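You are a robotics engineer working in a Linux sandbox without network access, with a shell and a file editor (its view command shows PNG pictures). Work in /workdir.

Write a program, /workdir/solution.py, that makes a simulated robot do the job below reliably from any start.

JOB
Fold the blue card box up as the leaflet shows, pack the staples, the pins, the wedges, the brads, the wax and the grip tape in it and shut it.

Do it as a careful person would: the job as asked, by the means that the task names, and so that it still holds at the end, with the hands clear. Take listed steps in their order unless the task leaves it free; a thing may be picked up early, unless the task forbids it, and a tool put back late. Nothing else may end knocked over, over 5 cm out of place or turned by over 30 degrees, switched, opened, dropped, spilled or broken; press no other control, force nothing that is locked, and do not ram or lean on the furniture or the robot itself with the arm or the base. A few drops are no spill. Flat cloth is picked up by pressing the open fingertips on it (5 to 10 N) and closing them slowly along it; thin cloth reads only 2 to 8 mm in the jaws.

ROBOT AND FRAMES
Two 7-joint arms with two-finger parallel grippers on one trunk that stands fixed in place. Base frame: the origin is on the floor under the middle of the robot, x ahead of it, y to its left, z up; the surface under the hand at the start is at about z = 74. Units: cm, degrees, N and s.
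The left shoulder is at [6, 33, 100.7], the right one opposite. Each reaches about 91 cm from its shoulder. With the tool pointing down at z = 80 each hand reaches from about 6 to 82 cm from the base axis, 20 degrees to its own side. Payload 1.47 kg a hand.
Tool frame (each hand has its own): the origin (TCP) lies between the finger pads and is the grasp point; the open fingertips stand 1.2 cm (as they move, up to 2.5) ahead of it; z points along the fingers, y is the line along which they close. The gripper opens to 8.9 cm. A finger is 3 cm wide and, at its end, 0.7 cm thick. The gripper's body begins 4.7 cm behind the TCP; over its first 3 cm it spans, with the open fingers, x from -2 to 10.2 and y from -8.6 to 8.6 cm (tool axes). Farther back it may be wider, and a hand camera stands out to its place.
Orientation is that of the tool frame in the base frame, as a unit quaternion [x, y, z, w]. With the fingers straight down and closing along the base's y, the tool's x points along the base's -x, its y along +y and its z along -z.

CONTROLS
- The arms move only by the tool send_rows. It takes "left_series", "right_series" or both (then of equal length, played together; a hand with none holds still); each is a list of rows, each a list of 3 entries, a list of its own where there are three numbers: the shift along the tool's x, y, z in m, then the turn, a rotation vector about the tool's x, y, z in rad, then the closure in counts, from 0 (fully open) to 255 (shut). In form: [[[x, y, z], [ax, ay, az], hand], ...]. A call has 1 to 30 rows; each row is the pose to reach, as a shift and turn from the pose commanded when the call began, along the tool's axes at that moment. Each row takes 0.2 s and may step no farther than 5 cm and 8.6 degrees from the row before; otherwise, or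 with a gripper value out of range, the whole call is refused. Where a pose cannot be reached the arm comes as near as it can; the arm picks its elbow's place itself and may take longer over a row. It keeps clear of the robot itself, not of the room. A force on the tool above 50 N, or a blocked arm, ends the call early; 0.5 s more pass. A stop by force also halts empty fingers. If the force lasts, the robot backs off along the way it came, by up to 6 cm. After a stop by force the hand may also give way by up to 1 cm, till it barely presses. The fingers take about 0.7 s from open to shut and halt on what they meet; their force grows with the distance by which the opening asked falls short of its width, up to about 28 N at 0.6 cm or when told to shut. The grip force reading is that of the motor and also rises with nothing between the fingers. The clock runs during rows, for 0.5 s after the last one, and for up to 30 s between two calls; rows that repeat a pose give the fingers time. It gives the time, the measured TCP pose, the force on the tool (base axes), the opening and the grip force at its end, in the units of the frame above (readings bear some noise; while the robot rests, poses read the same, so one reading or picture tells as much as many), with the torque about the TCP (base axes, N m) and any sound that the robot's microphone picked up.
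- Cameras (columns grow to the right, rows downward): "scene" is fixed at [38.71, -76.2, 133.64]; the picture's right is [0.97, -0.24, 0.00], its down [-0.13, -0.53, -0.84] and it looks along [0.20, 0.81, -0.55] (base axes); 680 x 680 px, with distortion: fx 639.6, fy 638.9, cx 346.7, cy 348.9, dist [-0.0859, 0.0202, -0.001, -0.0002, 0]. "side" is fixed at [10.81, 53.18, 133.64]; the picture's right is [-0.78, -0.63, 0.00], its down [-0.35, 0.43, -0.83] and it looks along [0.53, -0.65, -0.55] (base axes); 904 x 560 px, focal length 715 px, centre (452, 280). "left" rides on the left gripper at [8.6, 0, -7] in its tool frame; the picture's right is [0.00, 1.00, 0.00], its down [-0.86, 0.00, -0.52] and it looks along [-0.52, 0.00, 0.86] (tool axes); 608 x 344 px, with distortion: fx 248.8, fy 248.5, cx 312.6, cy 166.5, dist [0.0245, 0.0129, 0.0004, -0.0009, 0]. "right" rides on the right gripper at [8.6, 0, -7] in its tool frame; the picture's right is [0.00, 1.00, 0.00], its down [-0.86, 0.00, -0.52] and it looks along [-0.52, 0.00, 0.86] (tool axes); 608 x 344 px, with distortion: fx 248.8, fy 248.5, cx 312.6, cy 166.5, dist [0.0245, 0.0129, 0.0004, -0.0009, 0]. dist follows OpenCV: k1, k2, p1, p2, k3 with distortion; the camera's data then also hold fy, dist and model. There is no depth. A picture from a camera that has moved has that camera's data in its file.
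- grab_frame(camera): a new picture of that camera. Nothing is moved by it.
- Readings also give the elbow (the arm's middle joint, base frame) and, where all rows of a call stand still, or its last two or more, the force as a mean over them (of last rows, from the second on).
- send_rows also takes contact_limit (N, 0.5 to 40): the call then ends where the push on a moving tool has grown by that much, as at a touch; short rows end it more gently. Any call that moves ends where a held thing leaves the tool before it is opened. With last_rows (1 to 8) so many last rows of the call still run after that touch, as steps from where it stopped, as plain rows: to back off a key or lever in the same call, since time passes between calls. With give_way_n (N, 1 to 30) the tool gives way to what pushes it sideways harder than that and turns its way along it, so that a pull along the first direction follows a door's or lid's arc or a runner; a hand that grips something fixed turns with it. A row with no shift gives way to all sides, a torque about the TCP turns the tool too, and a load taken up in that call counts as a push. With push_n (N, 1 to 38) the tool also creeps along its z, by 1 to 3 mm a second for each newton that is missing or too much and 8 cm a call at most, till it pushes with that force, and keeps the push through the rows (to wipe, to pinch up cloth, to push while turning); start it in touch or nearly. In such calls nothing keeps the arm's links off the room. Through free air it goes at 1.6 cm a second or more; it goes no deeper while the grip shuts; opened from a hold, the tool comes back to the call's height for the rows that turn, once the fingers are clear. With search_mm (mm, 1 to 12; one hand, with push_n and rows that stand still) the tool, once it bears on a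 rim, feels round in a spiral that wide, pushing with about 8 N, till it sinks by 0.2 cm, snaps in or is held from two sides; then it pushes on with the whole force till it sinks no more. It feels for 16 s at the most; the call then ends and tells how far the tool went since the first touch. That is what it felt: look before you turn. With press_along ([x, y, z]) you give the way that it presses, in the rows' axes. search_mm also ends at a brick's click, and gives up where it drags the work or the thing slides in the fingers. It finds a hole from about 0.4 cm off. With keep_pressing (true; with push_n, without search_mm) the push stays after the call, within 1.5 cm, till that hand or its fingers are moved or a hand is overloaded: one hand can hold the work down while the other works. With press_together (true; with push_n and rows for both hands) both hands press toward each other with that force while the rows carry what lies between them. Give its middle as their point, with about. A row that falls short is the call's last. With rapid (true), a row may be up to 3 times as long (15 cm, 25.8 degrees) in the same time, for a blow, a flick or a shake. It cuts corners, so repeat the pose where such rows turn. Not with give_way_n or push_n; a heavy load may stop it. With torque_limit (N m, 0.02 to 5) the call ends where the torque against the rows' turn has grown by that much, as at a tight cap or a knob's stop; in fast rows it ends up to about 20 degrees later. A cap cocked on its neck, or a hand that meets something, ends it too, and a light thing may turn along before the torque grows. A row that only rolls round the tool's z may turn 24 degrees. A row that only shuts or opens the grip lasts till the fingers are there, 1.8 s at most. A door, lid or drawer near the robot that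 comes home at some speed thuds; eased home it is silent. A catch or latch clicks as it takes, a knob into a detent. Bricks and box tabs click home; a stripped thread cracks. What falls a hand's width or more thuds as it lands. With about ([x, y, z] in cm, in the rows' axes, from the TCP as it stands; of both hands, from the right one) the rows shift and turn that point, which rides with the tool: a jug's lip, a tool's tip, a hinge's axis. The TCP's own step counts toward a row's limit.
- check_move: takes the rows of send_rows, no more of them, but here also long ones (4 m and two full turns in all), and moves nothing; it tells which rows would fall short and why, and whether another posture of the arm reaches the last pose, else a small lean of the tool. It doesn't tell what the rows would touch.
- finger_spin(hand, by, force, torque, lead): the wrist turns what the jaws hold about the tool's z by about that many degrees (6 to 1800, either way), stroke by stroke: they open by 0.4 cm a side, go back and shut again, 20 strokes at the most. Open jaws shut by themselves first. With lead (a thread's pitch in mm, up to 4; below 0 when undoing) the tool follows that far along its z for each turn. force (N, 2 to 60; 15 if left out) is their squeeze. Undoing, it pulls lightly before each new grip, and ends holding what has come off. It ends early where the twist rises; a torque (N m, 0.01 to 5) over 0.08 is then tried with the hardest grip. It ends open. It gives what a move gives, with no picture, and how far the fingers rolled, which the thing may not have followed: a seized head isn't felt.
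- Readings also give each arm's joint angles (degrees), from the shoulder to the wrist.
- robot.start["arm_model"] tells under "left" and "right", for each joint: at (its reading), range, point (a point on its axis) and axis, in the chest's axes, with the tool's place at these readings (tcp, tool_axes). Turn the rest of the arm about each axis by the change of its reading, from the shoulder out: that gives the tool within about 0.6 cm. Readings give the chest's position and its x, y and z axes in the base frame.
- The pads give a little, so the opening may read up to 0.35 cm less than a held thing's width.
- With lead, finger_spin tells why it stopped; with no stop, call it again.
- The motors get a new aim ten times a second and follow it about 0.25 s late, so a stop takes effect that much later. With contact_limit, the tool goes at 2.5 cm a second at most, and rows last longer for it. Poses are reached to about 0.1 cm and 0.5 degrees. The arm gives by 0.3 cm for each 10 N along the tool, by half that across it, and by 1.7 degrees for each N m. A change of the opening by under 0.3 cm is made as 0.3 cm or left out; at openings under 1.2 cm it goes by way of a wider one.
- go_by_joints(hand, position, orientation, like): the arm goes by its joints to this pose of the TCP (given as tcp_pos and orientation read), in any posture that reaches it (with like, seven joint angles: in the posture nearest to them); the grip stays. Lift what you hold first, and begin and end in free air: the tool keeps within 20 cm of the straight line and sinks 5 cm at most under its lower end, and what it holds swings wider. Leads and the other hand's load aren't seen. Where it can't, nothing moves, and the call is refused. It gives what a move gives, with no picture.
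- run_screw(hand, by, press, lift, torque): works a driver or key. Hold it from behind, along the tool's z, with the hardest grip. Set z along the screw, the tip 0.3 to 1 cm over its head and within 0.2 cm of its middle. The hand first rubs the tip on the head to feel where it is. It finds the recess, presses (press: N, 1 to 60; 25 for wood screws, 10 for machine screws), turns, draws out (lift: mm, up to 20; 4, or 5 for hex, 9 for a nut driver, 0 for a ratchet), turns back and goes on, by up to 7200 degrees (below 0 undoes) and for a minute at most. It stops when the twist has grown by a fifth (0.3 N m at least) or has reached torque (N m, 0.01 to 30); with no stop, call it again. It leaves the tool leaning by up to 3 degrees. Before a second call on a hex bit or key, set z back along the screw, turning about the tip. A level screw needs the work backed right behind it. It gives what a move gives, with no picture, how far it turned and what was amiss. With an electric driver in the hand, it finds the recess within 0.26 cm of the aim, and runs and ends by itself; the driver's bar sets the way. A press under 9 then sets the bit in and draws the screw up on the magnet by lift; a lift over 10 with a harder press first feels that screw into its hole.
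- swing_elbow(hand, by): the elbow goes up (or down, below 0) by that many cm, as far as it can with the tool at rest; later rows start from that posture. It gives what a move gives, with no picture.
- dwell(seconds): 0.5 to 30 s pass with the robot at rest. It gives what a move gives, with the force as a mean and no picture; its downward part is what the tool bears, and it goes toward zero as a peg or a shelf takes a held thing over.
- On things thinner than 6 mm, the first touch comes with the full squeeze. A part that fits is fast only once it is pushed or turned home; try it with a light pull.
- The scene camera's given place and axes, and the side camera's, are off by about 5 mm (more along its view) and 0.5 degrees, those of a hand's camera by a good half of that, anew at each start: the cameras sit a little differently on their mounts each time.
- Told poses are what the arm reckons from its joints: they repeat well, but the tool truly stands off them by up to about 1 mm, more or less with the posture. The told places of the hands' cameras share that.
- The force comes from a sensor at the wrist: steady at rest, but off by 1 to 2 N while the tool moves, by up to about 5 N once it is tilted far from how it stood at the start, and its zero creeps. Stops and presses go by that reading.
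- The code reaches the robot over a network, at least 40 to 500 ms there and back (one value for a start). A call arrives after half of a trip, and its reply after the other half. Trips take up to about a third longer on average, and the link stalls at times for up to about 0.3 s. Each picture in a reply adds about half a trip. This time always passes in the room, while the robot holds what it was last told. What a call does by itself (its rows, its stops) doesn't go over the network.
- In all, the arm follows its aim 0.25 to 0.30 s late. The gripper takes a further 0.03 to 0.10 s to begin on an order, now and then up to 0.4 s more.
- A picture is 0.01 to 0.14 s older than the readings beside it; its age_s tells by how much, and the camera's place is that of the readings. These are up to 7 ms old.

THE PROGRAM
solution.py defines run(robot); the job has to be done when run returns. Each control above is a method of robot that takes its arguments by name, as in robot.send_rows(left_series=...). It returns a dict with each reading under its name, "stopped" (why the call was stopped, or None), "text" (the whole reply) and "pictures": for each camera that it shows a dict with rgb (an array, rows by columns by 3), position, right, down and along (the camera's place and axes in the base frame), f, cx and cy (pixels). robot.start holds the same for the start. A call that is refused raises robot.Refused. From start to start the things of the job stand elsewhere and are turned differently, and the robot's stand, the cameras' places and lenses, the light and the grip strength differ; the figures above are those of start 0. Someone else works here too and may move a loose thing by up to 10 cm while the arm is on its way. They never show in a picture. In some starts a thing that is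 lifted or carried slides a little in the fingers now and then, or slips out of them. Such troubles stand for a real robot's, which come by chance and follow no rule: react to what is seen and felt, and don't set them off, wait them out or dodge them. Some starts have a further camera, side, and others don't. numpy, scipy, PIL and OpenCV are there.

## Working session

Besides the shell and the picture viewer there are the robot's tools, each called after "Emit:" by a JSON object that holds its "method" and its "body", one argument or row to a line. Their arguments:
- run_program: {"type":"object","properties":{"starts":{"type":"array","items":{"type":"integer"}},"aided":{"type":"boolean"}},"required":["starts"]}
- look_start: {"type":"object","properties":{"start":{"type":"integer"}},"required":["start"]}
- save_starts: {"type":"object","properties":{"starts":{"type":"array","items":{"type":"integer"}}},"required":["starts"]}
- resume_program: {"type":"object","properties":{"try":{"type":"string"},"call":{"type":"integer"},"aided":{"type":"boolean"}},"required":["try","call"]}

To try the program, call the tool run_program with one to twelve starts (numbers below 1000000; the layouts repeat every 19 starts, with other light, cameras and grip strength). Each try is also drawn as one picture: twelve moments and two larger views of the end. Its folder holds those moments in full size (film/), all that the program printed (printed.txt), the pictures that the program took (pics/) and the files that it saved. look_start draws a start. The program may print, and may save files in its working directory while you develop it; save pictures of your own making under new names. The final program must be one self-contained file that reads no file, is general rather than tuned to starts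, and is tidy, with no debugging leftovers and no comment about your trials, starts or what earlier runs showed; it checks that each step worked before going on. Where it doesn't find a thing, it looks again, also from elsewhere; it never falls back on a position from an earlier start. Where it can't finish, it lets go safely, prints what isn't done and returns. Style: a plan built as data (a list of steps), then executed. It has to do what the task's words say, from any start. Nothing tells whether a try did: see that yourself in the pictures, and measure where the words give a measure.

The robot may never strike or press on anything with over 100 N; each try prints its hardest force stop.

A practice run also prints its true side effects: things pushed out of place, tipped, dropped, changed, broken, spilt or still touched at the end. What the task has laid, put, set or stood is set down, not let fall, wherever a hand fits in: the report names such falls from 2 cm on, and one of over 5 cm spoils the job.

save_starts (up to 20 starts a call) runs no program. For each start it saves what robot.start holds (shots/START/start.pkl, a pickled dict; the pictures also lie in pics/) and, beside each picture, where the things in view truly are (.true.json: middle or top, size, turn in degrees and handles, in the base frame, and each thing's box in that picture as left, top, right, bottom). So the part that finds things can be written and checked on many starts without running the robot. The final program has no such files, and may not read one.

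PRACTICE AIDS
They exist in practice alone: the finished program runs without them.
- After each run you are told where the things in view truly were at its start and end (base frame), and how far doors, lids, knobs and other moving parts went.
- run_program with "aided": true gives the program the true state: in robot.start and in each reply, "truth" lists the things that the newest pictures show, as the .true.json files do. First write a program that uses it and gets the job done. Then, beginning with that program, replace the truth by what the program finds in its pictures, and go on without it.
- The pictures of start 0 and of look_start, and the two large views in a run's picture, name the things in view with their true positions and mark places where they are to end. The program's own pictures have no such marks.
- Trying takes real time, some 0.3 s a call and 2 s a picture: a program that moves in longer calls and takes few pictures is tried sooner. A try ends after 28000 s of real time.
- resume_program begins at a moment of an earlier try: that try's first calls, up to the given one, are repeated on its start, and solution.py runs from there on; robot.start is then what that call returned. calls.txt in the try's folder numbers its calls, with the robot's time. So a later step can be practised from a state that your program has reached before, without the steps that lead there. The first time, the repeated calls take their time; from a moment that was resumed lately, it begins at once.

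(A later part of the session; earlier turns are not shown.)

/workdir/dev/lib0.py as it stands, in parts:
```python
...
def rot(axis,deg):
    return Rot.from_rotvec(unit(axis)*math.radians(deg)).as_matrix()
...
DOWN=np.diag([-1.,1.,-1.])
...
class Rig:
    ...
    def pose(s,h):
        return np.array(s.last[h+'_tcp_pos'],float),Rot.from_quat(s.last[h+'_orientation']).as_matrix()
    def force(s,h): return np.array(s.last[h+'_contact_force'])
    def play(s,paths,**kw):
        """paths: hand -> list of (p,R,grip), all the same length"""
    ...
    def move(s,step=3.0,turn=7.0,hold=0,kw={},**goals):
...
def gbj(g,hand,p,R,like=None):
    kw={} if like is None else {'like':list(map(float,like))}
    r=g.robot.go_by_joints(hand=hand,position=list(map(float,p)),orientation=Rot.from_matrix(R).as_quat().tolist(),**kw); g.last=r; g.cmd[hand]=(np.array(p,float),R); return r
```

View /tmp/m.png

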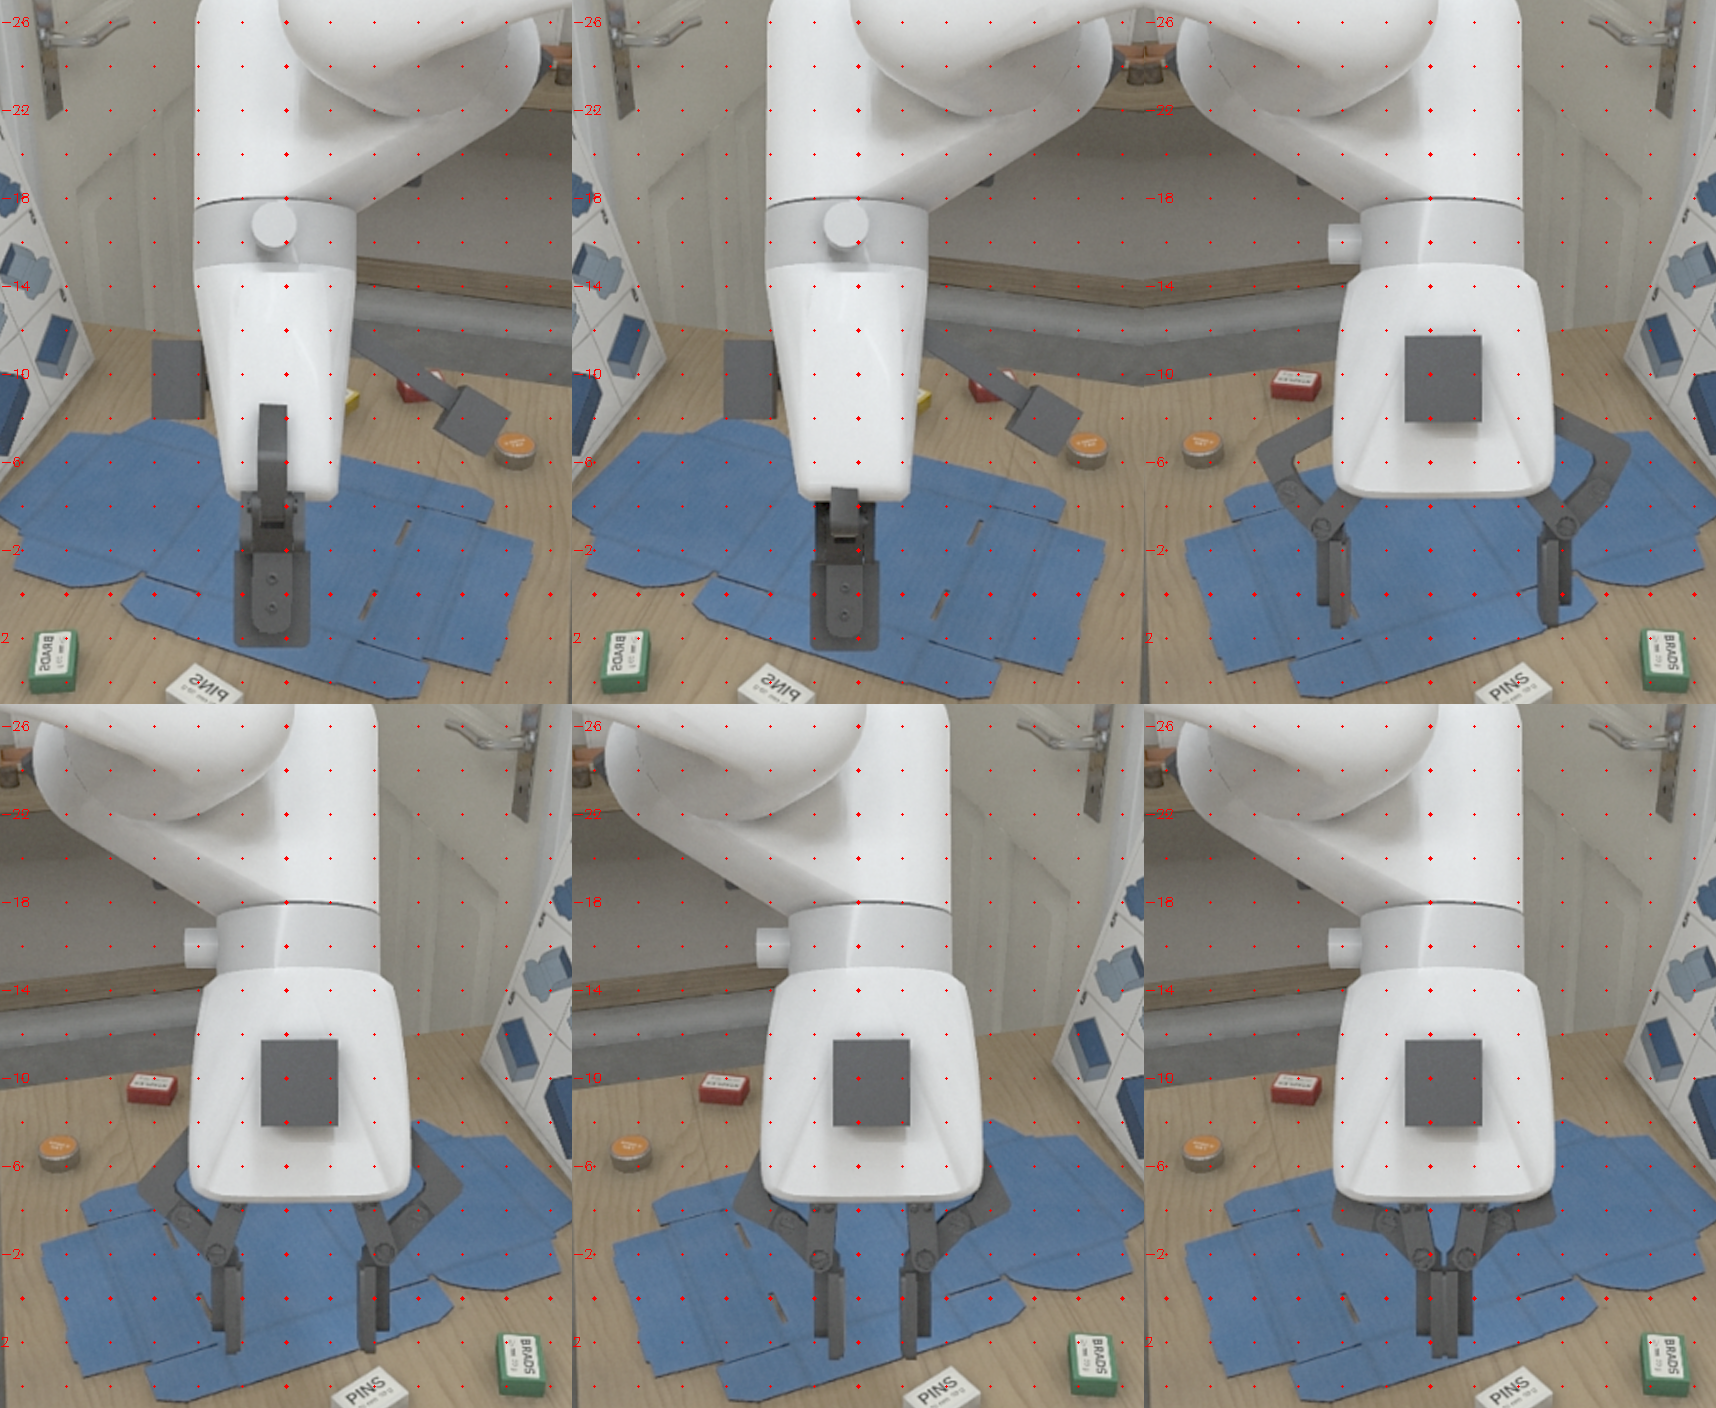

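```bash
cd /workdir/dev && cat >> lib0.py <<'E'
def tiplen(w): return 1.2-4.204+math.sqrt(5.5**2-(w/2-0.9)**2)
def counts(w): return int(round(np.interp(w,[0,0.6,1.2,1.87,2.6,3.69,4.68,5.8,6.81,7.88,8.89],[255,238,220,200,180,150,120,90,60,30,0])))
def truth(g,cams=('scene',),tag='',show=None):
    T={}
    for c in cams:
        r=g.robot.grab_frame(camera=c)
        for t in r['truth']: T[t['name'].replace('blue card box ','')]=t
    print(tag,'t=%.0f'%r['time'],{n:t['now'] for n,t in T.items() if 'now' in t and (abs(t['now'])>0.5)},[T[n][k] for n in ['blue card box'] if n in T for k in('centre','yaw','tilt')])
    return T
def rep(g,h,tag=''):
    r=g.last; print('  ',tag,h,r[h+'_tcp_pos'],'F',r[h+'_contact_force'],'w',r[h+'_gripper_width'],r['stopped'] or '',[ (k,v) for k,v in r.items() if 'reach' in k or 'sound' in k or 'hear' in k])
E
cat > e4.py <<'E'
def run(robot):
    g=Rig(robot)
    c=np.array([43.6,0.2,74.0]); Rb=rot(Z,2)
    def P(u,v,w,R=DOWN,gr=255):
        R=Rb@R
        return (c+Rb@[u,v,w]-R[:,2]*2.42,R,gr)
    gbj(g,'left',[42,20,98],DOWN,[20,0,0,110,0,70,-160]); gbj(g,'right',[42,-20,98],DOWN,[20,0,0,110,0,70,-160])
    g.move(left=P(0,15.5,1.5),right=P(0,-5,1.5),hold=2)
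    rep(g,'left'); rep(g,'right')
    g.move(left=P(0,15.5,-1),step=0.2,kw=dict(contact_limit=3)); rep(g,'left','table'); print(g.last['text'])
    zt=g.pose('left')[0][2]-2.42-74
    g.move(right=P(0,-5,-1),step=0.2,kw=dict(contact_limit=3)); rep(g,'right','card')
    g.move(right=g.cmd['right'],hold=4,kw=dict(push_n=12,keep_pressing=True)); rep(g,'right','press'); print(g.last['text'])
    g.move(left=P(0,15.5,zt+0.08),hold=2); rep(g,'left','off')
    g.move(left=P(0,13,zt+0.08),step=0.1,kw=dict(contact_limit=3)); rep(g,'left','edge'); rep(g,'right')
    v0=(Rb.T@(g.pose('left')[0]-c))[1]; print('v0',v0)
    truth(g,['scene'])
    # arc about the hinge
    r0=v0-0.6-8.65
    def arc(a):
        a=math.radians(a); return P(0,8.65+0.6+(r0-0.04)*math.cos(a),zt+0.08+r0*math.sin(a))
    g.play({'left':[arc(a) for a in np.linspace(0,10,10)]}); rep(g,'left','10'); rep(g,'right'); truth(g,['scene'])
    g.play({'left':[arc(a) for a in np.linspace(10,30,10)]}); rep(g,'left','30'); rep(g,'right'); truth(g,['scene'])
    h=2.0
    for vv in (11.5,10.5,9.4):
        g.move(left=P(0,vv,h),step=0.3,hold=2); rep(g,'left',vv); truth(g,['scene'])
    g.move(left=P(0,14.5,h),step=0.5,hold=2); rep(g,'left'); truth(g,['scene'],'released')
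    robot.dwell(seconds=20); truth(g,['scene'],'later')
E
cat lib0.py kin.py e4.py > ../solution.py
```

```text
(no output)
```

Emit:
{"method": "run_program", "body": {
  "starts": [17],
  "aided": true
}}

```text
start 17: the program crashed; ended at 20 s after 9 calls; force stops 0; side effects: spares box is still touched; spares box left side is still touched; picture: runs/005_start17/film.png
truly, at the start (base frame, cm): blue card box middle [43.6, 0.2, 74.1], turned -88.0 degrees; staples middle [39.2, 21.8, 74.9], turned -104.0 degrees; blue card box inside top [43.8, 0.2, 74.3], turned -88.0 degrees; pins middle [71.4, -16.6, 74.9], turned -67.0 degrees; wedges middle [31.6, 24.2, 74.9], turned -45.0 degrees; brads middle [56.2, -18.8, 74.9], turned 31.0 degrees; wax middle [47.7, -22.3, 74.9], turned -1.0 degrees; grip tape middle [46.8, 25.9, 74.9], turned -151.0 degrees; blue card box left back ear middle [52.5, 11.5, 74.1], turned to 0.0 degrees (shut 90.0, open 0.0); blue card box left lid wing middle [61.7, 10.8, 74.1], turned to 0.0 degrees (shut 90.0, open 0.0); blue card box right side middle [44.0, -10.9, 74.1], turned to 0.0 degrees (shut 90.0, open 0.0); blue card box left side middle [43.3, 11.3, 74.1], turned to 0.0 degrees (shut 90.0, open 0.0); blue card box right front ear middle [34.5, -11.2, 74.1], turned to -0.0 degrees (shut 90.0, open 0.0); blue card box right back ear middle [53.2, -10.6, 74.1], turned to 0.0 degrees (shut 90.0, open 0.0); blue card box lid middle [61.7, 0.8, 74.1], turned to -0.0 degrees (shut 90.0, open 0.0); blue card box back wall middle [52.9, 0.5, 74.1], turned to -0.0 degrees (shut 90.0, open 0.0)
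truly, at the end (base frame, cm): blue card box middle [43.7, 0.2, 74.1], turned -88.0 degrees; staples middle [39.2, 21.8, 74.9], turned -104.0 degrees; blue card box inside top [43.9, 0.3, 74.3], turned -88.0 degrees; pins middle [71.4, -16.6, 74.9], turned -67.0 degrees; wedges middle [31.6, 24.2, 74.9], turned -45.0 degrees; brads middle [56.2, -18.8, 74.9], turned 31.0 degrees; wax middle [47.7, -22.3, 74.9], turned -1.0 degrees; grip tape middle [46.8, 25.9, 74.9], turned -151.0 degrees; blue card box left side middle [43.3, 11.3, 74.1], turned to -0.0 degrees (shut 90.0, open 0.0); blue card box right side middle [44.0, -10.8, 74.1], turned to 0.0 degrees (shut 90.0, open 0.0); blue card box left front ear middle [33.9, 11.0, 74.1], turned to 0.0 degrees (shut 90.0, open 0.0); blue card box left back ear middle [52.6, 11.6, 74.1], turned to 0.0 degrees (shut 90.0, open 0.0); blue card box back wall middle [53.0, 0.5, 74.1], turned to 0.0 degrees (shut 90.0, open 0.0); blue card box front wall middle [34.4, 0.0, 74.1], turned to 0.0 degrees (shut 90.0, open 0.0); blue card box right back ear middle [53.3, -10.5, 74.2], turned to 0.0 degrees (shut 90.0, open 0.0); blue card box right front ear middle [34.6, -11.1, 74.2], turned to 0.0 degrees (shut 90.0, open 0.0)
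truly, parts that move: blue card box left back ear turns from 90 (shut) to 0 (open) degrees: 0 at the start, 0 to 0 on the way, 0 at the end; blue card box left lid wing turns from 90 (shut) to 0 (open) degrees: 0 at the start, 0 to 0 on the way, 0 at the end; blue card box right side turns from 90 (shut) to 0 (open) degrees: 0 at the start, 0 to 0 on the way, 0 at the end; blue card box left side turns from 90 (shut) to 0 (open) degrees: 0 at the start, 0 to 0 on the way, -0 at the end; blue card box right front ear turns from 90 (shut) to 0 (open) degrees: -0 at the start, -0 to -0 on the way, 0 at the end; blue card box right back ear turns from 90 (shut) to 0 (open) degrees: 0 at the start, 0 to 0 on the way, 0 at the end; blue card box lid turns from 90 (shut) to 0 (open) degrees: -0 at the start, -0 to -0 on the way, -0 at the end; blue card box back wall turns from 90 (shut) to 0 (open) degrees: -0 at the start, -0 to -0 on the way, 0 at the end
]
stopped in row 10 (left hand): the force on the tool changed by as much as was asked; the commanded pose now lies on the row's line, as far along as the tool got
   card right [43.79, -4.74, 76.75] F [0.1, 0.0, 0.2] w 0.0 stopped in row 9 (right hand): the force on the tool changed by as much as was asked; the commanded pose now lies on the row's line, as far along as the tool got []
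   press right [43.84, -4.7, 76.72] F [-2.9, -2.5, 12.0] w 0.0  []
time: 13.9
left_tcp_pos: [43.11, 15.65, 76.44]
left_orientation: [-0.016, 1.0, 0.001, 0.001]
left_contact_force: [-0.1, -0.1, 0.1]
left_mean force: [-0.07, -0.02, 0.11]
left_torque: [0.03, -0.01, 0.0]
left_gripper_width: 0.0
left_finger_force: 23.0
left_joint angles: [42.6, 12.3, -16.6, 141.6, 7.5, 26.7, -158.6]
left_elbow: [15.2, 26.48, 128.2]
right_tcp_pos: [43.84, -4.7, 76.72]
right_orientation: [-0.016, 1.0, -0.001, 0.001]
right_contact_force: [-2.9, -2.5, 12.0]
right_mean force: [-3.19, -2.4, 11.04]
right_still pressing with: 12
right_torque: [-0.03, 0.07, 0.0]
right_gripper_width: 0.0
right_finger_force: 21.8
right_joint angles: [47.0, 20.5, -10.0, 128.0, 6.4, 32.0, -149.5]
right_elbow: [17.0, -22.6, 126.32]
right joints allow a turn about the tool's z of: [360.0, -70.0]
chest position: [-0.04, -0.01, 100.71]
chest axes: [[1.0, 0.0, 0.0002], [0.0, 1.0, 0.0], [-0.0002, 0.0, 1.0]]
   off left [42.95, 15.67, 76.55] F [-0.1, 0.0, 0.0] w 0.0  []
   edge left [43.03, 14.17, 76.66] F [-0.6, -0.8, 2.6] w 0.0 stopped in row 17 (left hand): the force on the tool changed by as much as was asked; the commanded pose now lies on the row's line, as far along as the tool got []
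    right [43.84, -4.7, 76.72] F [-2.6, -2.0, 11.6] w 0.0 stopped in row 17 (left hand): the force on the tool changed by as much as was asked; the commanded pose now lies on the row's line, as far along as the tool got []
v0 13.981382566577194
Traceback (most recent call last):
  File "solution.py", line 127, in run
    truth(g,['scene'])
    ~~~~~^^^^^^^^^^^^^
  File "solution.py", line 69, in truth
    print(tag,'t=%.0f'%r['time'],{n:t['now'] for n,t in T.items() if 'now' in t and (abs(t['now'])>0.5)},[T[n][k] for n in ['blue card box'] if n in T for k in('centre','yaw','tilt')])
                       ~^^^^^^^^
KeyError: 'time'
```

```bash
cd /workdir/dev && sed -i "s/'t=%.0f'%r\['time'\]/'t=%.0f'%g.last['time']/" lib0.py && head -c 1500 ../runs/005_start17/printed.txt; cat > e4.py <<'E'
def run(robot):
    g=Rig(robot)
    c=np.array([43.6,0.2,74.0]); Rb=rot(Z,2)
    def P(u,v,w,R=DOWN,gr=255):
        R=Rb@R
        return (c+Rb@[u,v,w]-R[:,2]*2.42,R,gr)
    def rp(h,tag=''):
        p,R=g.pose(h); t=Rb.T@(p+R[:,2]*2.42-c); p,R=g.cmd[h]; tc=Rb.T@(p+R[:,2]*2.42-c)
        print(tag,h,'tip',t.round(2),'cmd',tc.round(2),'F',(Rb.T@g.last.get(h+'_mean force',g.force(h))).round(1),(g.last['stopped'] or '')[:30])
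    gbj(g,'left',[42,20,98],DOWN,[20,0,0,110,0,70,-160]); gbj(g,'right',[42,-20,98],DOWN,[20,0,0,110,0,70,-160])
    g.move(left=P(0,15.5,1.5),right=P(0,-5,1.5),hold=2)
    g.move(right=P(0,-5,0.4),hold=2); rp('right')
    g.move(right=g.cmd['right'],hold=4,kw=dict(push_n=12,keep_pressing=True)); rp('right')
    for w in (0.5,0.3,0.2,0.1,0.05,0.0,-0.05,-0.1,0.0,0.05):
        g.move(left=P(0,15.0,w),hold=2); rp('left')
    for v in (14.5,14.3,14.2,14.1,14.0,13.9,13.8,13.7):
        g.move(left=P(0,v,0.05),hold=2); rp('left')
        if g.force('left')[1]>4: break
    rp('right')
    truth(g,['scene'])
    r0=v-0.6-8.65
    def arc(a):
        a=math.radians(a); return P(0,8.65+0.6+(r0)*math.cos(a),0.05+r0*math.sin(a))
    a0=0
    for a in (2,4,7,10,15,20,30):
        g.play({'left':[arc(a) for a in list(np.linspace(a0,a,4))+[a,a]]}); rp('left',a); truth(g,['scene']); a0=a
    h=2.0
    for vv in (11.5,10.5,9.4):
        g.move(left=P(0,vv,h),step=0.3,hold=2); rp('left',vv); truth(g,['scene'])
    g.move(left=P(0,14.5,h),step=0.5,hold=2); rp('left'); truth(g,['scene'],'released')
    robot.dwell(seconds=20); truth(g,['scene'],'later')
E
cat lib0.py kin.py e4.py > ../solution.py
```

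```text
    left [43.05, 15.74, 77.9] F [-0.2, 0.0, 0.0] w 0.0  []
    right [43.78, -4.73, 77.91] F [-0.1, 0.1, 0.0] w 0.0  []
   table left [43.13, 15.64, 76.43] F [0.0, -0.1, 0.6] w 0.0 stopped in row 10 (left hand): the force on the tool changed by as much as was asked; the commanded pose now lies on the row's line, as far along as the tool got []
time: 9.8
left_tcp_pos: [43.13, 15.64, 76.43]
left_orientation: [-0.016, 1.0, 0.001, 0.001]
left_contact_force: [0.0, -0.1, 0.6]
left_torque: [-0.01, 0.0, 0.01]
left_gripper_width: 0.0
left_finger_force: 22.7
left_joint angles: [42.6, 12.4, -16.6, 141.6, 7.6, 26.7, -158.6]
left_elbow: [15.3, 26.5, 128.19]
right_tcp_pos: [43.77, -4.76, 77.92]
right_orientation: [-0.016, 1.0, -0.002, -0.001]
right_contact_force: [-0.1, -0.1, 0.0]
right_torque: [0.01, -0.02, 0.0]
right_gripper_width: 0.0
right_finger_force: 22.9
right_joint angles: [47.7, 18.7, -10.8, 128.0, 5.9, 34.0, -149.2]
right_elbow: [16.3, -23.11, 126.8]
left joints allow a turn about the tool's z of: [20.0, -360.0]
chest position: [-0.02, -0.01, 100.71]
chest axes: [[1.0, 0.0, 0.0], [0.0, 1.0, 0.0], [0.0, 0.0, 1.0]]
stopped in row 10 (left hand): the force on the tool changed by as much as was asked; the commanded pose now lies on the row's line, as far along as the tool got
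   card right [43.79, -4.74, 76.75] F [0.1, 0.0, 0.2] w 0.0 stopped in row 9 (right hand): the force on the tool changed by as much as was asked; the commanded pose now lies on the row's line, as far along as t
```

Emit:
{"method": "run_program", "body": {
  "starts": [17],
  "aided": true
}}

```text
start 17: the program ran to its end; ended at 80 s after 48 calls; force stops 0; side effects: spares box is still touched; picture: runs/006_start17/film.png
truly, at the start (base frame, cm): blue card box middle [43.6, 0.2, 74.1], turned -88.0 degrees; staples middle [39.2, 21.8, 74.9], turned -104.0 degrees; blue card box inside top [43.8, 0.2, 74.3], turned -88.0 degrees; pins middle [71.4, -16.6, 74.9], turned -67.0 degrees; wedges middle [31.6, 24.2, 74.9], turned -45.0 degrees; brads middle [56.2, -18.8, 74.9], turned 31.0 degrees; wax middle [47.7, -22.3, 74.9], turned -1.0 degrees; grip tape middle [46.8, 25.9, 74.9], turned -151.0 degrees; blue card box left back ear middle [52.5, 11.5, 74.1], turned to 0.0 degrees (shut 90.0, open 0.0); blue card box left lid wing middle [61.7, 10.8, 74.1], turned to 0.0 degrees (shut 90.0, open 0.0); blue card box right side middle [44.0, -10.9, 74.1], turned to 0.0 degrees (shut 90.0, open 0.0); blue card box left side middle [43.3, 11.3, 74.1], turned to 0.0 degrees (shut 90.0, open 0.0); blue card box right front ear middle [34.5, -11.2, 74.1], turned to -0.0 degrees (shut 90.0, open 0.0); blue card box right back ear middle [53.2, -10.6, 74.1], turned to 0.0 degrees (shut 90.0, open 0.0); blue card box lid middle [61.7, 0.8, 74.1], turned to -0.0 degrees (shut 90.0, open 0.0); blue card box back wall middle [52.9, 0.5, 74.1], turned to -0.0 degrees (shut 90.0, open 0.0)
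truly, at the end (base frame, cm): blue card box middle [43.8, 0.3, 74.1], turned -88.0 degrees; staples middle [39.2, 21.8, 74.9], turned -104.0 degrees; blue card box inside top [43.9, 0.3, 74.3], turned -88.0 degrees; pins middle [71.4, -16.6, 74.9], turned -67.0 degrees; wedges middle [31.6, 24.2, 74.9], turned -45.0 degrees; brads middle [56.2, -18.8, 74.9], turned 31.0 degrees; wax middle [47.7, -22.3, 74.9], turned -1.0 degrees; grip tape middle [46.8, 25.9, 74.9], turned -151.0 degrees; blue card box left side middle [43.4, 11.4, 74.2], turned to 0.0 degrees (shut 90.0, open 0.0); blue card box right side middle [44.1, -10.8, 74.2], turned to 0.1 degrees (shut 90.0, open 0.0); blue card box left front ear middle [33.9, 11.1, 74.2], turned to 0.0 degrees (shut 90.0, open 0.0); blue card box back wall middle [53.1, 0.6, 74.1], turned to 0.0 degrees (shut 90.0, open 0.0); blue card box front wall middle [34.4, 0.0, 74.2], turned to 0.0 degrees (shut 90.0, open 0.0); blue card box left back ear middle [52.7, 11.6, 74.2], turned to 0.1 degrees (shut 90.0, open 0.0); blue card box right back ear middle [53.4, -10.4, 74.2], turned to 0.0 degrees (shut 90.0, open 0.0); blue card box right front ear middle [34.6, -11.0, 74.2], turned to 0.0 degrees (shut 90.0, open 0.0)
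truly, parts that move: blue card box left back ear turns from 90 (shut) to 0 (open) degrees: 0 at the start, 0 to 0.1 on the way, 0.1 at the end; blue card box left lid wing turns from 90 (shut) to 0 (open) degrees: 0 at the start, 0 to 0 on the way, 0 at the end; blue card box right side turns from 90 (shut) to 0 (open) degrees: 0 at the start, 0 to 0.1 on the way, 0.1 at the end; blue card box left side turns from 90 (shut) to 0 (open) degrees: 0 at the start, 0 to 0 on the way, 0 at the end; blue card box right front ear turns from 90 (shut) to 0 (open) degrees: -0 at the start, -0 to -0 on the way, 0 at the end; blue card box right back ear turns from 90 (shut) to 0 (open) degrees: 0 at the start, 0 to 0 on the way, 0 at the end; blue card box lid turns from 90 (shut) to 0 (open) degrees: -0 at the start, -0 to -0 on the way, -0 at the end; blue card box back wall turns from 90 (shut) to 0 (open) degrees: -0 at the start, -0 to -0 on the way, 0 at the end
[-0.2 -0.1  0.2] 
 left tip [-0.03 15.01  0.06] cmd [-0.   15.    0.05] F [-0.1 -0.1  0.1] 
 left tip [-0.02 15.    0.06] cmd [-0. 15.  0.] F [-0.1 -0.1  0.2] 
 left tip [-0.02 14.99  0.03] cmd [-0.   15.   -0.05] F [0.2 0.1 1.7] 
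 left tip [-0.02 14.99  0.03] cmd [-0.  15.  -0.1] F [0.3 0.3 2.7] 
 left tip [-0.05 15.01  0.04] cmd [-0. 15.  0.] F [0.1 0.  0.7] 
 left tip [-0.03 15.    0.04] cmd [-0.   15.    0.05] F [-0.  -0.   0.2] 
 left tip [-0.03 14.49  0.08] cmd [ 0.   14.5   0.05] F [-0.1 -0.   0.1] 
 left tip [1.000e-02 1.429e+01 8.000e-02] cmd [ 0.   14.3   0.05] F [-0.   0.1  0. ] 
 left tip [-0.03 14.18  0.08] cmd [-0.   14.2   0.05] F [-0.1 -0.   0. ] 
 left tip [-0.05 14.14  0.08] cmd [ 0.   14.1   0.05] F [0.3 1.  0.2] 
 left tip [-0.04 14.04  0.17] cmd [-0.   14.    0.05] F [-1.4  1.1  3.3] 
 left tip [1.000e-02 1.399e+01 2.400e-01] cmd [ 0.   13.9   0.05] F [-0.7  2.7  4.6] 
 left tip [1.000e-02 1.392e+01 2.600e-01] cmd [-0.   13.8   0.05] F [-0.4  2.9  5.1] 
 left tip [ 0.   13.81  0.25] cmd [ 0.   13.7   0.05] F [-0.2  2.8  4.6] 
 right tip [ 0.09 -4.91  0.28] cmd [-0.  -5.   0.4] F [-2.3 -2.  11. ] 
 t=34 {} [[43.7, 0.3, 74.1], -88.0, 0]
2 left tip [-0.   13.76  0.28] cmd [-0.   13.7   0.21] F [-0.   1.8  2.8] 
 t=36 {} [[43.7, 0.3, 74.1], -88.0, 0]
4 left tip [-0.03 13.72  0.31] cmd [-0.   13.69  0.36] F [0.  0.1 0.2] 
 t=38 {} [[43.7, 0.3, 74.1], -88.0, 0]
7 left tip [-0.04 13.71  0.56] cmd [-0.   13.67  0.59] F [-0.   0.1  0. ] 
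 t=40 {} [[43.7, 0.3, 74.1], -88.0, 0]
10 left tip [ 0.03 13.61  0.84] cmd [ 0.   13.63  0.82] F [-0.2  0.  -0. ] 
 t=42 {} [[43.7, 0.3, 74.1], -88.0, 0]
15 left tip [-0.02 13.6   1.16] cmd [ 0.   13.55  1.2 ] F [-0.1  0.1 -0. ] 
 t=44 {} [[43.7, 0.3, 74.1], -88.0, 0]
20 left tip [-1.000e-02  1.347e+01  1.510e+00] cmd [ 0.   13.43  1.57] F [-0.1  0.  -0. ] 
 t=46 {} [[43.7, 0.3, 74.1], -88.0, 0]
30 left tip [ 0.03 13.09  2.29] cmd [-0.   13.1   2.28] F [-0.2  0.1 -0.1] 
 t=49 {} [[43.7, 0.3, 74.1], -88.0, 0]
11.5 left tip [1.000e-02 1.153e+01 2.030e+00] cmd [-0.  11.5  2. ] F [-0.1  0.2  0. ] 
 t=51 {} [[43.7, 0.3, 74.1], -88.0, 0]
10.5 left tip [ 0.03 10.52  2.04] cmd [-0.  10.5  2. ] F [-0.2 -0.  -0. ] 
 t=53 {} [[43.7, 0.3, 74.1], -88.0, 0]
9.4 left tip [-0.    9.41  2.01] cmd [0.  9.4 2. ] F [-0.1  0.1 -0. ] 
 t=56 {} [[43.7, 0.3, 74.1], -88.0, 0]
 left tip [ 0.03 14.49  2.01] cmd [ 0.  14.5  2. ] F [-0.2  0.  -0.1] 
released t=59 {} [[43.7, 0.3, 74.1], -88.0, 0]
later t=59 {} [[43.8, 0.3, 74.1], -88.0, 0]
```

```bash
cd /workdir; cat $(ls -d runs/* | tail -1)/printed.txt
```

```text
 right tip [-0.07 -5.    0.39] cmd [-0.  -5.   0.4] F [-0.1  0.  -0.3] 
 right tip [ 0.06 -4.93  0.28] cmd [-0.  -5.   0.4] F [-3.2 -2.5 10.7] 
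 left tip [-0.05 15.01  0.52] cmd [-0.  15.   0.5] F [ 0.1 -0.1 -0.1] 
 left tip [ 0.02 15.01  0.32] cmd [-0.  15.   0.3] F [-0.  -0.1  0.1] 
 left tip [1.0e-02 1.5e+01 2.4e-01] cmd [-0.  15.   0.2] F [-0.1 -0.   0.1] 
 left tip [ 0.   15.    0.12] cmd [-0.  15.   0.1] F [-0.2 -0.1  0.2] 
 left tip [-0.03 15.01  0.06] cmd [-0.   15.    0.05] F [-0.1 -0.1  0.1] 
 left tip [-0.02 15.    0.06] cmd [-0. 15.  0.] F [-0.1 -0.1  0.2] 
 left tip [-0.02 14.99  0.03] cmd [-0.   15.   -0.05] F [0.2 0.1 1.7] 
 left tip [-0.02 14.99  0.03] cmd [-0.  15.  -0.1] F [0.3 0.3 2.7] 
 left tip [-0.05 15.01  0.04] cmd [-0. 15.  0.] F [0.1 0.  0.7] 
 left tip [-0.03 15.    0.04] cmd [-0.   15.    0.05] F [-0.  -0.   0.2] 
 left tip [-0.03 14.49  0.08] cmd [ 0.   14.5   0.05] F [-0.1 -0.   0.1] 
 left tip [1.000e-02 1.429e+01 8.000e-02] cmd [ 0.   14.3   0.05] F [-0.   0.1  0. ] 
 left tip [-0.03 14.18  0.08] cmd [-0.   14.2   0.05] F [-0.1 -0.   0. ] 
 left tip [-0.05 14.14  0.08] cmd [ 0.   14.1   0.05] F [0.3 1.  0.2] 
 left tip [-0.04 14.04  0.17] cmd [-0.   14.    0.05] F [-1.4  1.1  3.3] 
 left tip [1.000e-02 1.399e+01 2.400e-01] cmd [ 0.   13.9   0.05] F [-0.7  2.7  4.6] 
 left tip [1.000e-02 1.392e+01 2.600e-01] cmd [-0.   13.8   0.05] F [-0.4  2.9  5.1] 
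 left tip [ 0.   13.81  0.25] cmd [ 0.   13.7   0.05] F [-0.2  2.8  4.6] 
 right tip [ 0.09 -4.91  0.28] cmd [-0.  -5.   0.4] F [-2.3 -2.  11. ] 
 t=34 {} [[43.7, 0.3, 74.1], -88.0, 0]
2 left tip [-0.   13.76  0.28] cmd [-0.   13.7   0.21] F [-0.   1.8  2.8] 
 t=36 {} [[43.7, 0.3, 74.1], -88.0, 0]
4 left tip [-0.03 13.72  0.31] cmd [-0.   13.69  0.36] F [0.  0.1 0.2] 
 t=38 {} [[43.7, 0.3, 74.1], -88.0, 0]
7 left tip [-0.04 13.71  0.56] cmd [-0.   13.67  0.59] F [-0.   0.1  0. ] 
 t=40 {} [[43.7, 0.3, 74.1], -88.0, 0]
10 left tip [ 0.03 13.61  0.84] cmd [ 0.   13.63  0.82] F [-0.2  0.  -0. ] 
 t=42 {} [[43.7, 0.3, 74.1], -88.0, 0]
15 left tip [-0.02 13.6   1.16] cmd [ 0.   13.55  1.2 ] F [-0.1  0.1 -0. ] 
 t=44 {} [[43.7, 0.3, 74.1], -88.0, 0]
20 left tip [-1.000e-02  1.347e+01  1.510e+00] cmd [ 0.   13.43  1.57] F [-0.1  0.  -0. ] 
 t=46 {} [[43.7, 0.3, 74.1], -88.0, 0]
30 left tip [ 0.03 13.09  2.29] cmd [-0.   13.1   2.28] F [-0.2  0.1 -0.1] 
 t=49 {} [[43.7, 0.3, 74.1], -88.0, 0]
11.5 left tip [1.000e-02 1.153e+01 2.030e+00] cmd [-0.  11.5  2. ] F [-0.1  0.2  0. ] 
 t=51 {} [[43.7, 0.3, 74.1], -88.0, 0]
10.5 left tip [ 0.03 10.52  2.04] cmd [-0.  10.5  2. ] F [-0.2 -0.  -0. ] 
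 t=53 {} [[43.7, 0.3, 74.1], -88.0, 0]
9.4 left tip [-0.    9.41  2.01] cmd [0.  9.4 2. ] F [-0.1  0.1 -0. ] 
 t=56 {} [[43.7, 0.3, 74.1], -88.0, 0]
 left tip [ 0.03 14.49  2.01] cmd [ 0.  14.5  2. ] F [-0.2  0.  -0.1] 
released t=59 {} [[43.7, 0.3, 74.1], -88.0, 0]
later t=59 {} [[43.8, 0.3, 74.1], -88.0, 0]
```

```bash
cd /workdir/dev && cat >> lib0.py <<'E'
np.set_printoptions(suppress=True,precision=2,linewidth=200)
class Lab(Rig):
    def box(s,c,yaw): s.c=np.array(c,float); s.Rb=rot(Z,yaw); s.off={'left':np.zeros(3),'right':np.zeros(3)}
    def P(s,h,pos,R=DOWN,w=0,side=0,x=0):
        """pose with the pad's inner tip edge of finger `side` (0: middle) at pos (box frame)"""
        R=s.Rb@R; s.off[h]=np.array([x,side*w/2,tiplen(w)])
        return (s.c+s.Rb@np.array(pos,float)-R@s.off[h],R,counts(w))
    def go(s,step=3.0,turn=7.0,hold=0,kw={},**goals):
        return s.move(step,turn,hold,kw,**{h:s.P(h,*a) for h,a in goals.items()})
    def rp(s,h,tag=''):
        p,R=s.pose(h); t=s.Rb.T@(p+R@s.off[h]-s.c); p,R=s.cmd[h]; tc=s.Rb.T@(p+R@s.off[h]-s.c)
        ex=[(k,v) for k,v in s.last.items() if 'reach' in k or 'sound' in k or 'hear' in k or 'micro' in k]
        print(tag,h[0],'tip',t.round(2),'cmd',tc.round(2),'F',(s.Rb.T@s.last.get(h+'_mean force',s.force(h))).round(1),'w',s.last[h+'_gripper_width'],(s.last['stopped'] or '')[:60],ex or '')
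E
cat > e5.py <<'E'
def run(robot):
    g=Lab(robot); g.box([43.7,0.3,74.0],2)
    gbj(g,'left',[42,20,98],DOWN,[20,0,0,110,0,70,-160]); gbj(g,'right',[42,-20,98],DOWN,[20,0,0,110,0,70,-160])
    T=rot(X,-8)@DOWN
    g.go(left=([0,14.5,1.5],T,8.89,1),right=([0,-7,1.5],rot(X,15)@DOWN),hold=2)
    g.go(right=([0,-7,0.55],rot(X,15)@DOWN),hold=2); g.rp('right')
    g.move(right=g.cmd['right'],hold=4,kw=dict(push_n=12,keep_pressing=True)); g.rp('right')
    for w in (0.3,0.2,0.15,0.1,0.05,0.0,-0.05,-0.1):
        g.go(left=([0,14.0,w],T,8.89,1),hold=2); g.rp('left')
        if g.force('left')[2]>1: break
    w+=0.08
    for v in (13.7,13.5,13.4,13.3,13.2,13.1,13.0):
        g.go(left=([0,v,w],T,8.89,1),hold=2); g.rp('left')
        if g.force('left')[1]>4: break
    g.rp('right')
    truth(g,['scene'])
    r0=v-8.65
    def arc(a):
        a=math.radians(a); return g.P('left',[0,8.65+(r0)*math.cos(a),w+r0*math.sin(a)],T,8.89,1)
    a0=0
    for a in (2,5,10,20,30,45):
        g.play({'left':[arc(a) for a in list(np.linspace(a0,a,4))+[a,a]]}); g.rp('left',a); truth(g,['scene']); a0=a
    g.go(left=([0,14.5,3.2],T,8.89,1),step=0.5,hold=2); g.rp('left'); truth(g,['scene'],'released')
    robot.dwell(seconds=20); truth(g,['scene'],'later')
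E
cat lib0.py kin.py e5.py > ../solution.py
```

```text
(no output)
```

Emit:
{"method": "run_program", "body": {
  "starts": [17],
  "aided": true
}}

```text
start 17: the program ran to its end; ended at 61 s after 33 calls; force stops 0; side effects: spares box is still touched; picture: runs/007_start17/film.png
truly, at the start (base frame, cm): blue card box middle [43.6, 0.2, 74.1], turned -88.0 degrees; staples middle [39.2, 21.8, 74.9], turned -104.0 degrees; blue card box inside top [43.8, 0.2, 74.3], turned -88.0 degrees; pins middle [71.4, -16.6, 74.9], turned -67.0 degrees; wedges middle [31.6, 24.2, 74.9], turned -45.0 degrees; brads middle [56.2, -18.8, 74.9], turned 31.0 degrees; wax middle [47.7, -22.3, 74.9], turned -1.0 degrees; grip tape middle [46.8, 25.9, 74.9], turned -151.0 degrees; blue card box left back ear middle [52.5, 11.5, 74.1], turned to 0.0 degrees (shut 90.0, open 0.0); blue card box left lid wing middle [61.7, 10.8, 74.1], turned to 0.0 degrees (shut 90.0, open 0.0); blue card box right side middle [44.0, -10.9, 74.1], turned to 0.0 degrees (shut 90.0, open 0.0); blue card box left side middle [43.3, 11.3, 74.1], turned to 0.0 degrees (shut 90.0, open 0.0); blue card box right front ear middle [34.5, -11.2, 74.1], turned to -0.0 degrees (shut 90.0, open 0.0); blue card box right back ear middle [53.2, -10.6, 74.1], turned to 0.0 degrees (shut 90.0, open 0.0); blue card box lid middle [61.7, 0.8, 74.1], turned to -0.0 degrees (shut 90.0, open 0.0); blue card box back wall middle [52.9, 0.5, 74.1], turned to -0.0 degrees (shut 90.0, open 0.0)
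truly, at the end (base frame, cm): blue card box middle [43.8, 0.1, 74.1], turned -88.0 degrees; staples middle [39.2, 21.8, 74.9], turned -104.0 degrees; blue card box inside top [44.0, 0.1, 74.3], turned -88.0 degrees; pins middle [71.4, -16.6, 74.9], turned -67.0 degrees; wedges middle [31.6, 24.2, 74.9], turned -45.0 degrees; brads middle [56.2, -18.8, 74.9], turned 31.0 degrees; wax middle [47.7, -22.3, 74.9], turned -1.0 degrees; grip tape middle [46.8, 25.9, 74.9], turned -151.0 degrees; blue card box right side middle [44.2, -10.9, 74.2], turned to 1.2 degrees (shut 90.0, open 0.0); blue card box left side middle [43.4, 11.2, 74.5], turned to 7.5 degrees (shut 90.0, open 0.0); blue card box right back ear middle [53.5, -10.6, 74.2], turned to 0.1 degrees (shut 90.0, open 0.0); blue card box left front ear middle [34.0, 10.8, 74.5], turned to -0.1 degrees (shut 90.0, open 0.0); blue card box left back ear middle [52.7, 11.5, 74.5], turned to -0.0 degrees (shut 90.0, open 0.0); blue card box right front ear middle [34.8, -11.3, 74.2], turned to 0.0 degrees (shut 90.0, open 0.0); blue card box back wall middle [53.2, 0.5, 74.2], turned to 0.4 degrees (shut 90.0, open 0.0); blue card box front wall middle [34.5, -0.2, 74.2], turned to 0.3 degrees (shut 90.0, open 0.0)
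truly, parts that move: blue card box left back ear turns from 90 (shut) to 0 (open) degrees: 0 at the start, 0 to 0.1 on the way, -0 at the end; blue card box left lid wing turns from 90 (shut) to 0 (open) degrees: 0 at the start, 0 to 0 on the way, 0 at the end; blue card box right side turns from 90 (shut) to 0 (open) degrees: 0 at the start, 0 to 3.4 on the way, 1.2 at the end; blue card box left side turns from 90 (shut) to 0 (open) degrees: 0 at the start, 0 to 18.9 on the way, 7.5 at the end; blue card box right front ear turns from 90 (shut) to 0 (open) degrees: -0 at the start, -0 to -0 on the way, 0 at the end; blue card box right back ear turns from 90 (shut) to 0 (open) degrees: 0 at the start, 0 to 0.1 on the way, 0.1 at the end; blue card box lid turns from 90 (shut) to 0 (open) degrees: -0 at the start, -0 to -0 on the way, -0 at the end; blue card box back wall turns from 90 (shut) to 0 (open) degrees: -0 at the start, -0 to 1.1 on the way, 0.4 at the end
 r tip [ 0.01 -7.02  0.55] cmd [-0.   -7.    0.55] F [ 0.2 -0.2  0. ] w 0.0  
 r tip [ 0.14 -6.82  0.32] cmd [-0.   -7.    0.55] F [-2.6 -3.3  9.4] w 0.0  
 l tip [-0.   14.01  0.34] cmd [-0.  14.   0.3] F [ 0.  -0.3  0. ] w 8.88  
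 l tip [-0.02 14.03  0.25] cmd [-0.  14.   0.2] F [-0.  -0.1  0.1] w 8.88  
 l tip [-0.03 14.01  0.16] cmd [-0.   14.    0.15] F [-0.1 -0.1  0.1] w 8.88  
 l tip [-0.03 14.    0.15] cmd [-0.  14.   0.1] F [-0.1 -0.   0.2] w 8.88  
 l tip [-0.02 14.02  0.09] cmd [-0.   14.    0.05] F [-0.1 -0.1  1. ] w 8.88  
 l tip [-0.   13.71  0.13] cmd [ 0.   13.7   0.13] F [-0.1 -0.   0.3] w 8.88  
 l tip [-0.03 13.52  0.12] cmd [ 0.   13.5   0.13] F [-0.   0.   0.1] w 8.88  
 l tip [-0.09 13.44  0.14] cmd [-0.   13.4   0.13] F [0.1 1.  0.1] w 8.88  
 l tip [-0.07 13.43  0.13] cmd [ 0.   13.3   0.13] F [-1.1  2.7  0.5] w 8.88  
 l tip [-0.06 13.42  0.16] cmd [ 0.   13.2   0.13] F [-0.7  3.9 -0.3] w 8.88  
 l tip [-0.06 13.41  0.13] cmd [ 0.   13.1   0.13] F [-1.   5.6  1. ] w 8.88  
 r tip [ 0.18 -6.79  0.32] cmd [-0.   -7.    0.55] F [-1.8 -2.9 11.2] w 0.0  
 t=24 {} [[43.7, 0.3, 74.1], -88.0, 0]
2 l tip [-0.   13.38  0.21] cmd [-0.   13.1   0.29] F [-0.6  5.4 -0.3] w 8.88  
 t=26 {'left side': 1.2} [[43.8, 0.3, 74.1], -88.0, 0]
5 l tip [-0.01 13.39  0.48] cmd [-0.   13.08  0.52] F [ 0.5  5.2 -0.9] w 8.88  
 t=28 {'left side': 4.2} [[43.8, 0.3, 74.2], -88.0, 0]
10 l tip [-0.01 13.34  0.78] cmd [ 0.   13.03  0.9 ] F [-0.7  5.5 -1. ] w 8.88  
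 t=31 {'left side': 5.4, 'right side': 0.6} [[43.8, 0.3, 74.2], -88.0, 1]
20 l tip [-0.03 13.25  1.53] cmd [-0.   12.83  1.65] F [-0.3  6.7 -0.9] w 8.92  
 t=33 {'left side': 7.5, 'right side': 2.1, 'back wall': 0.7} [[43.8, 0.3, 74.5], -88.0, 2]
30 l tip [-0.   13.06  2.24] cmd [-0.   12.5   2.36] F [ 0.1  9.4 -0.2] w 8.92  
 t=35 {'left side': 10.3, 'right side': 3.4, 'back wall': 1.1} [[43.8, 0.2, 74.7], -88.0, 3]
45 l tip [-0.01 12.21  3.2 ] cmd [ 0.   11.8   3.28] F [-0.4  8.7  0.2] w 8.88  
 t=37 {'right side': 1.3, 'left side': 7.5} [[43.8, 0.0, 74.1], -88.0, 0]
 l tip [-0.07 14.48  3.21] cmd [ 0.  14.5  3.2] F [-0.1 -0.   0. ] w 8.88  
released t=40 {'right side': 1.3, 'left side': 7.5} [[43.8, 0.0, 74.1], -88.0, 0]
later t=40 {'right side': 1.2, 'left side': 7.5} [[43.8, 0.1, 74.1], -88.0, 0]
```

```bash
cd /workdir/dev && cat > e6.py <<'E'
def run(robot):
    g=Lab(robot); g.box([43.7,0.3,74.0],2)
    gbj(g,'left',[42,20,98],DOWN,[20,0,0,110,0,70,-160]); gbj(g,'right',[42,-20,98],DOWN,[20,0,0,110,0,70,-160])
    T=rot(X,-8)@DOWN; H=rot(X,40)@DOWN; W=3.0
    g.go(left=([0,14.5,1.5],T,W,1),right=([0,2.5,2],H),hold=2); g.rp('right')
    g.go(right=([0,2.5,0.75],H),hold=2); g.rp('right')
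    g.go(right=([0,2.5,0.35],H),step=0.1,hold=2); g.rp('right')
    w=0.13
    g.go(left=([0,14.0,w],T,W,1),hold=2); g.rp('left')
    for v in (13.5,13.3,13.2,13.1,13.0):
        g.go(left=([0,v,w],T,W,1),hold=2); g.rp('left')
        if g.force('left')[1]>4: break
    g.rp('right')
    r0=v-8.65
    def arc(a,r=r0,dw=0):
        t=min(a,30)*0.7
        a=math.radians(a); return g.P('left',[0,8.65+r*math.cos(a),w+r*math.sin(a)+dw],rot(X,-t)@T,W,1)
    a0=0
    for a in (10,20,30,40):
        g.play({'left':[arc(a) for a in list(np.linspace(a0,a,6))+[a,a]]}); g.rp('left',a); truth(g,['scene']); a0=a
    T2=rot(X,-29)@DOWN
    def face(a,r=3.8):
        a=math.radians(a); return g.P('left',[0,8.65+r*math.cos(a)+0.15*math.sin(a),0.15+r*math.sin(a)-0.15*math.cos(a)],T2,W,1)
    g.move(left=face(38,4.2),step=0.2,hold=2); g.rp('left'); truth(g,['scene'])
    a0=38
    for a in (60,90,105,120,135):
        g.play({'left':[face(x) for x in list(np.linspace(a0,a,12))+[a,a,a]]}); g.rp('left',a); g.rp('right'); truth(g,['scene'],'held')
        a0=a-45 if a>60 else 30
        g.play({'left':[face(x) for x in list(np.linspace(a,a0,8))+[a0,a0]]}); g.rp('left',a0); truth(g,['scene'],'   released')
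    robot.dwell(seconds=30); truth(g,['scene'],'later')
    robot.dwell(seconds=30); truth(g,['scene'],'later')
E
cat lib0.py kin.py e6.py > ../solution.py
```

```text
(no output)
```

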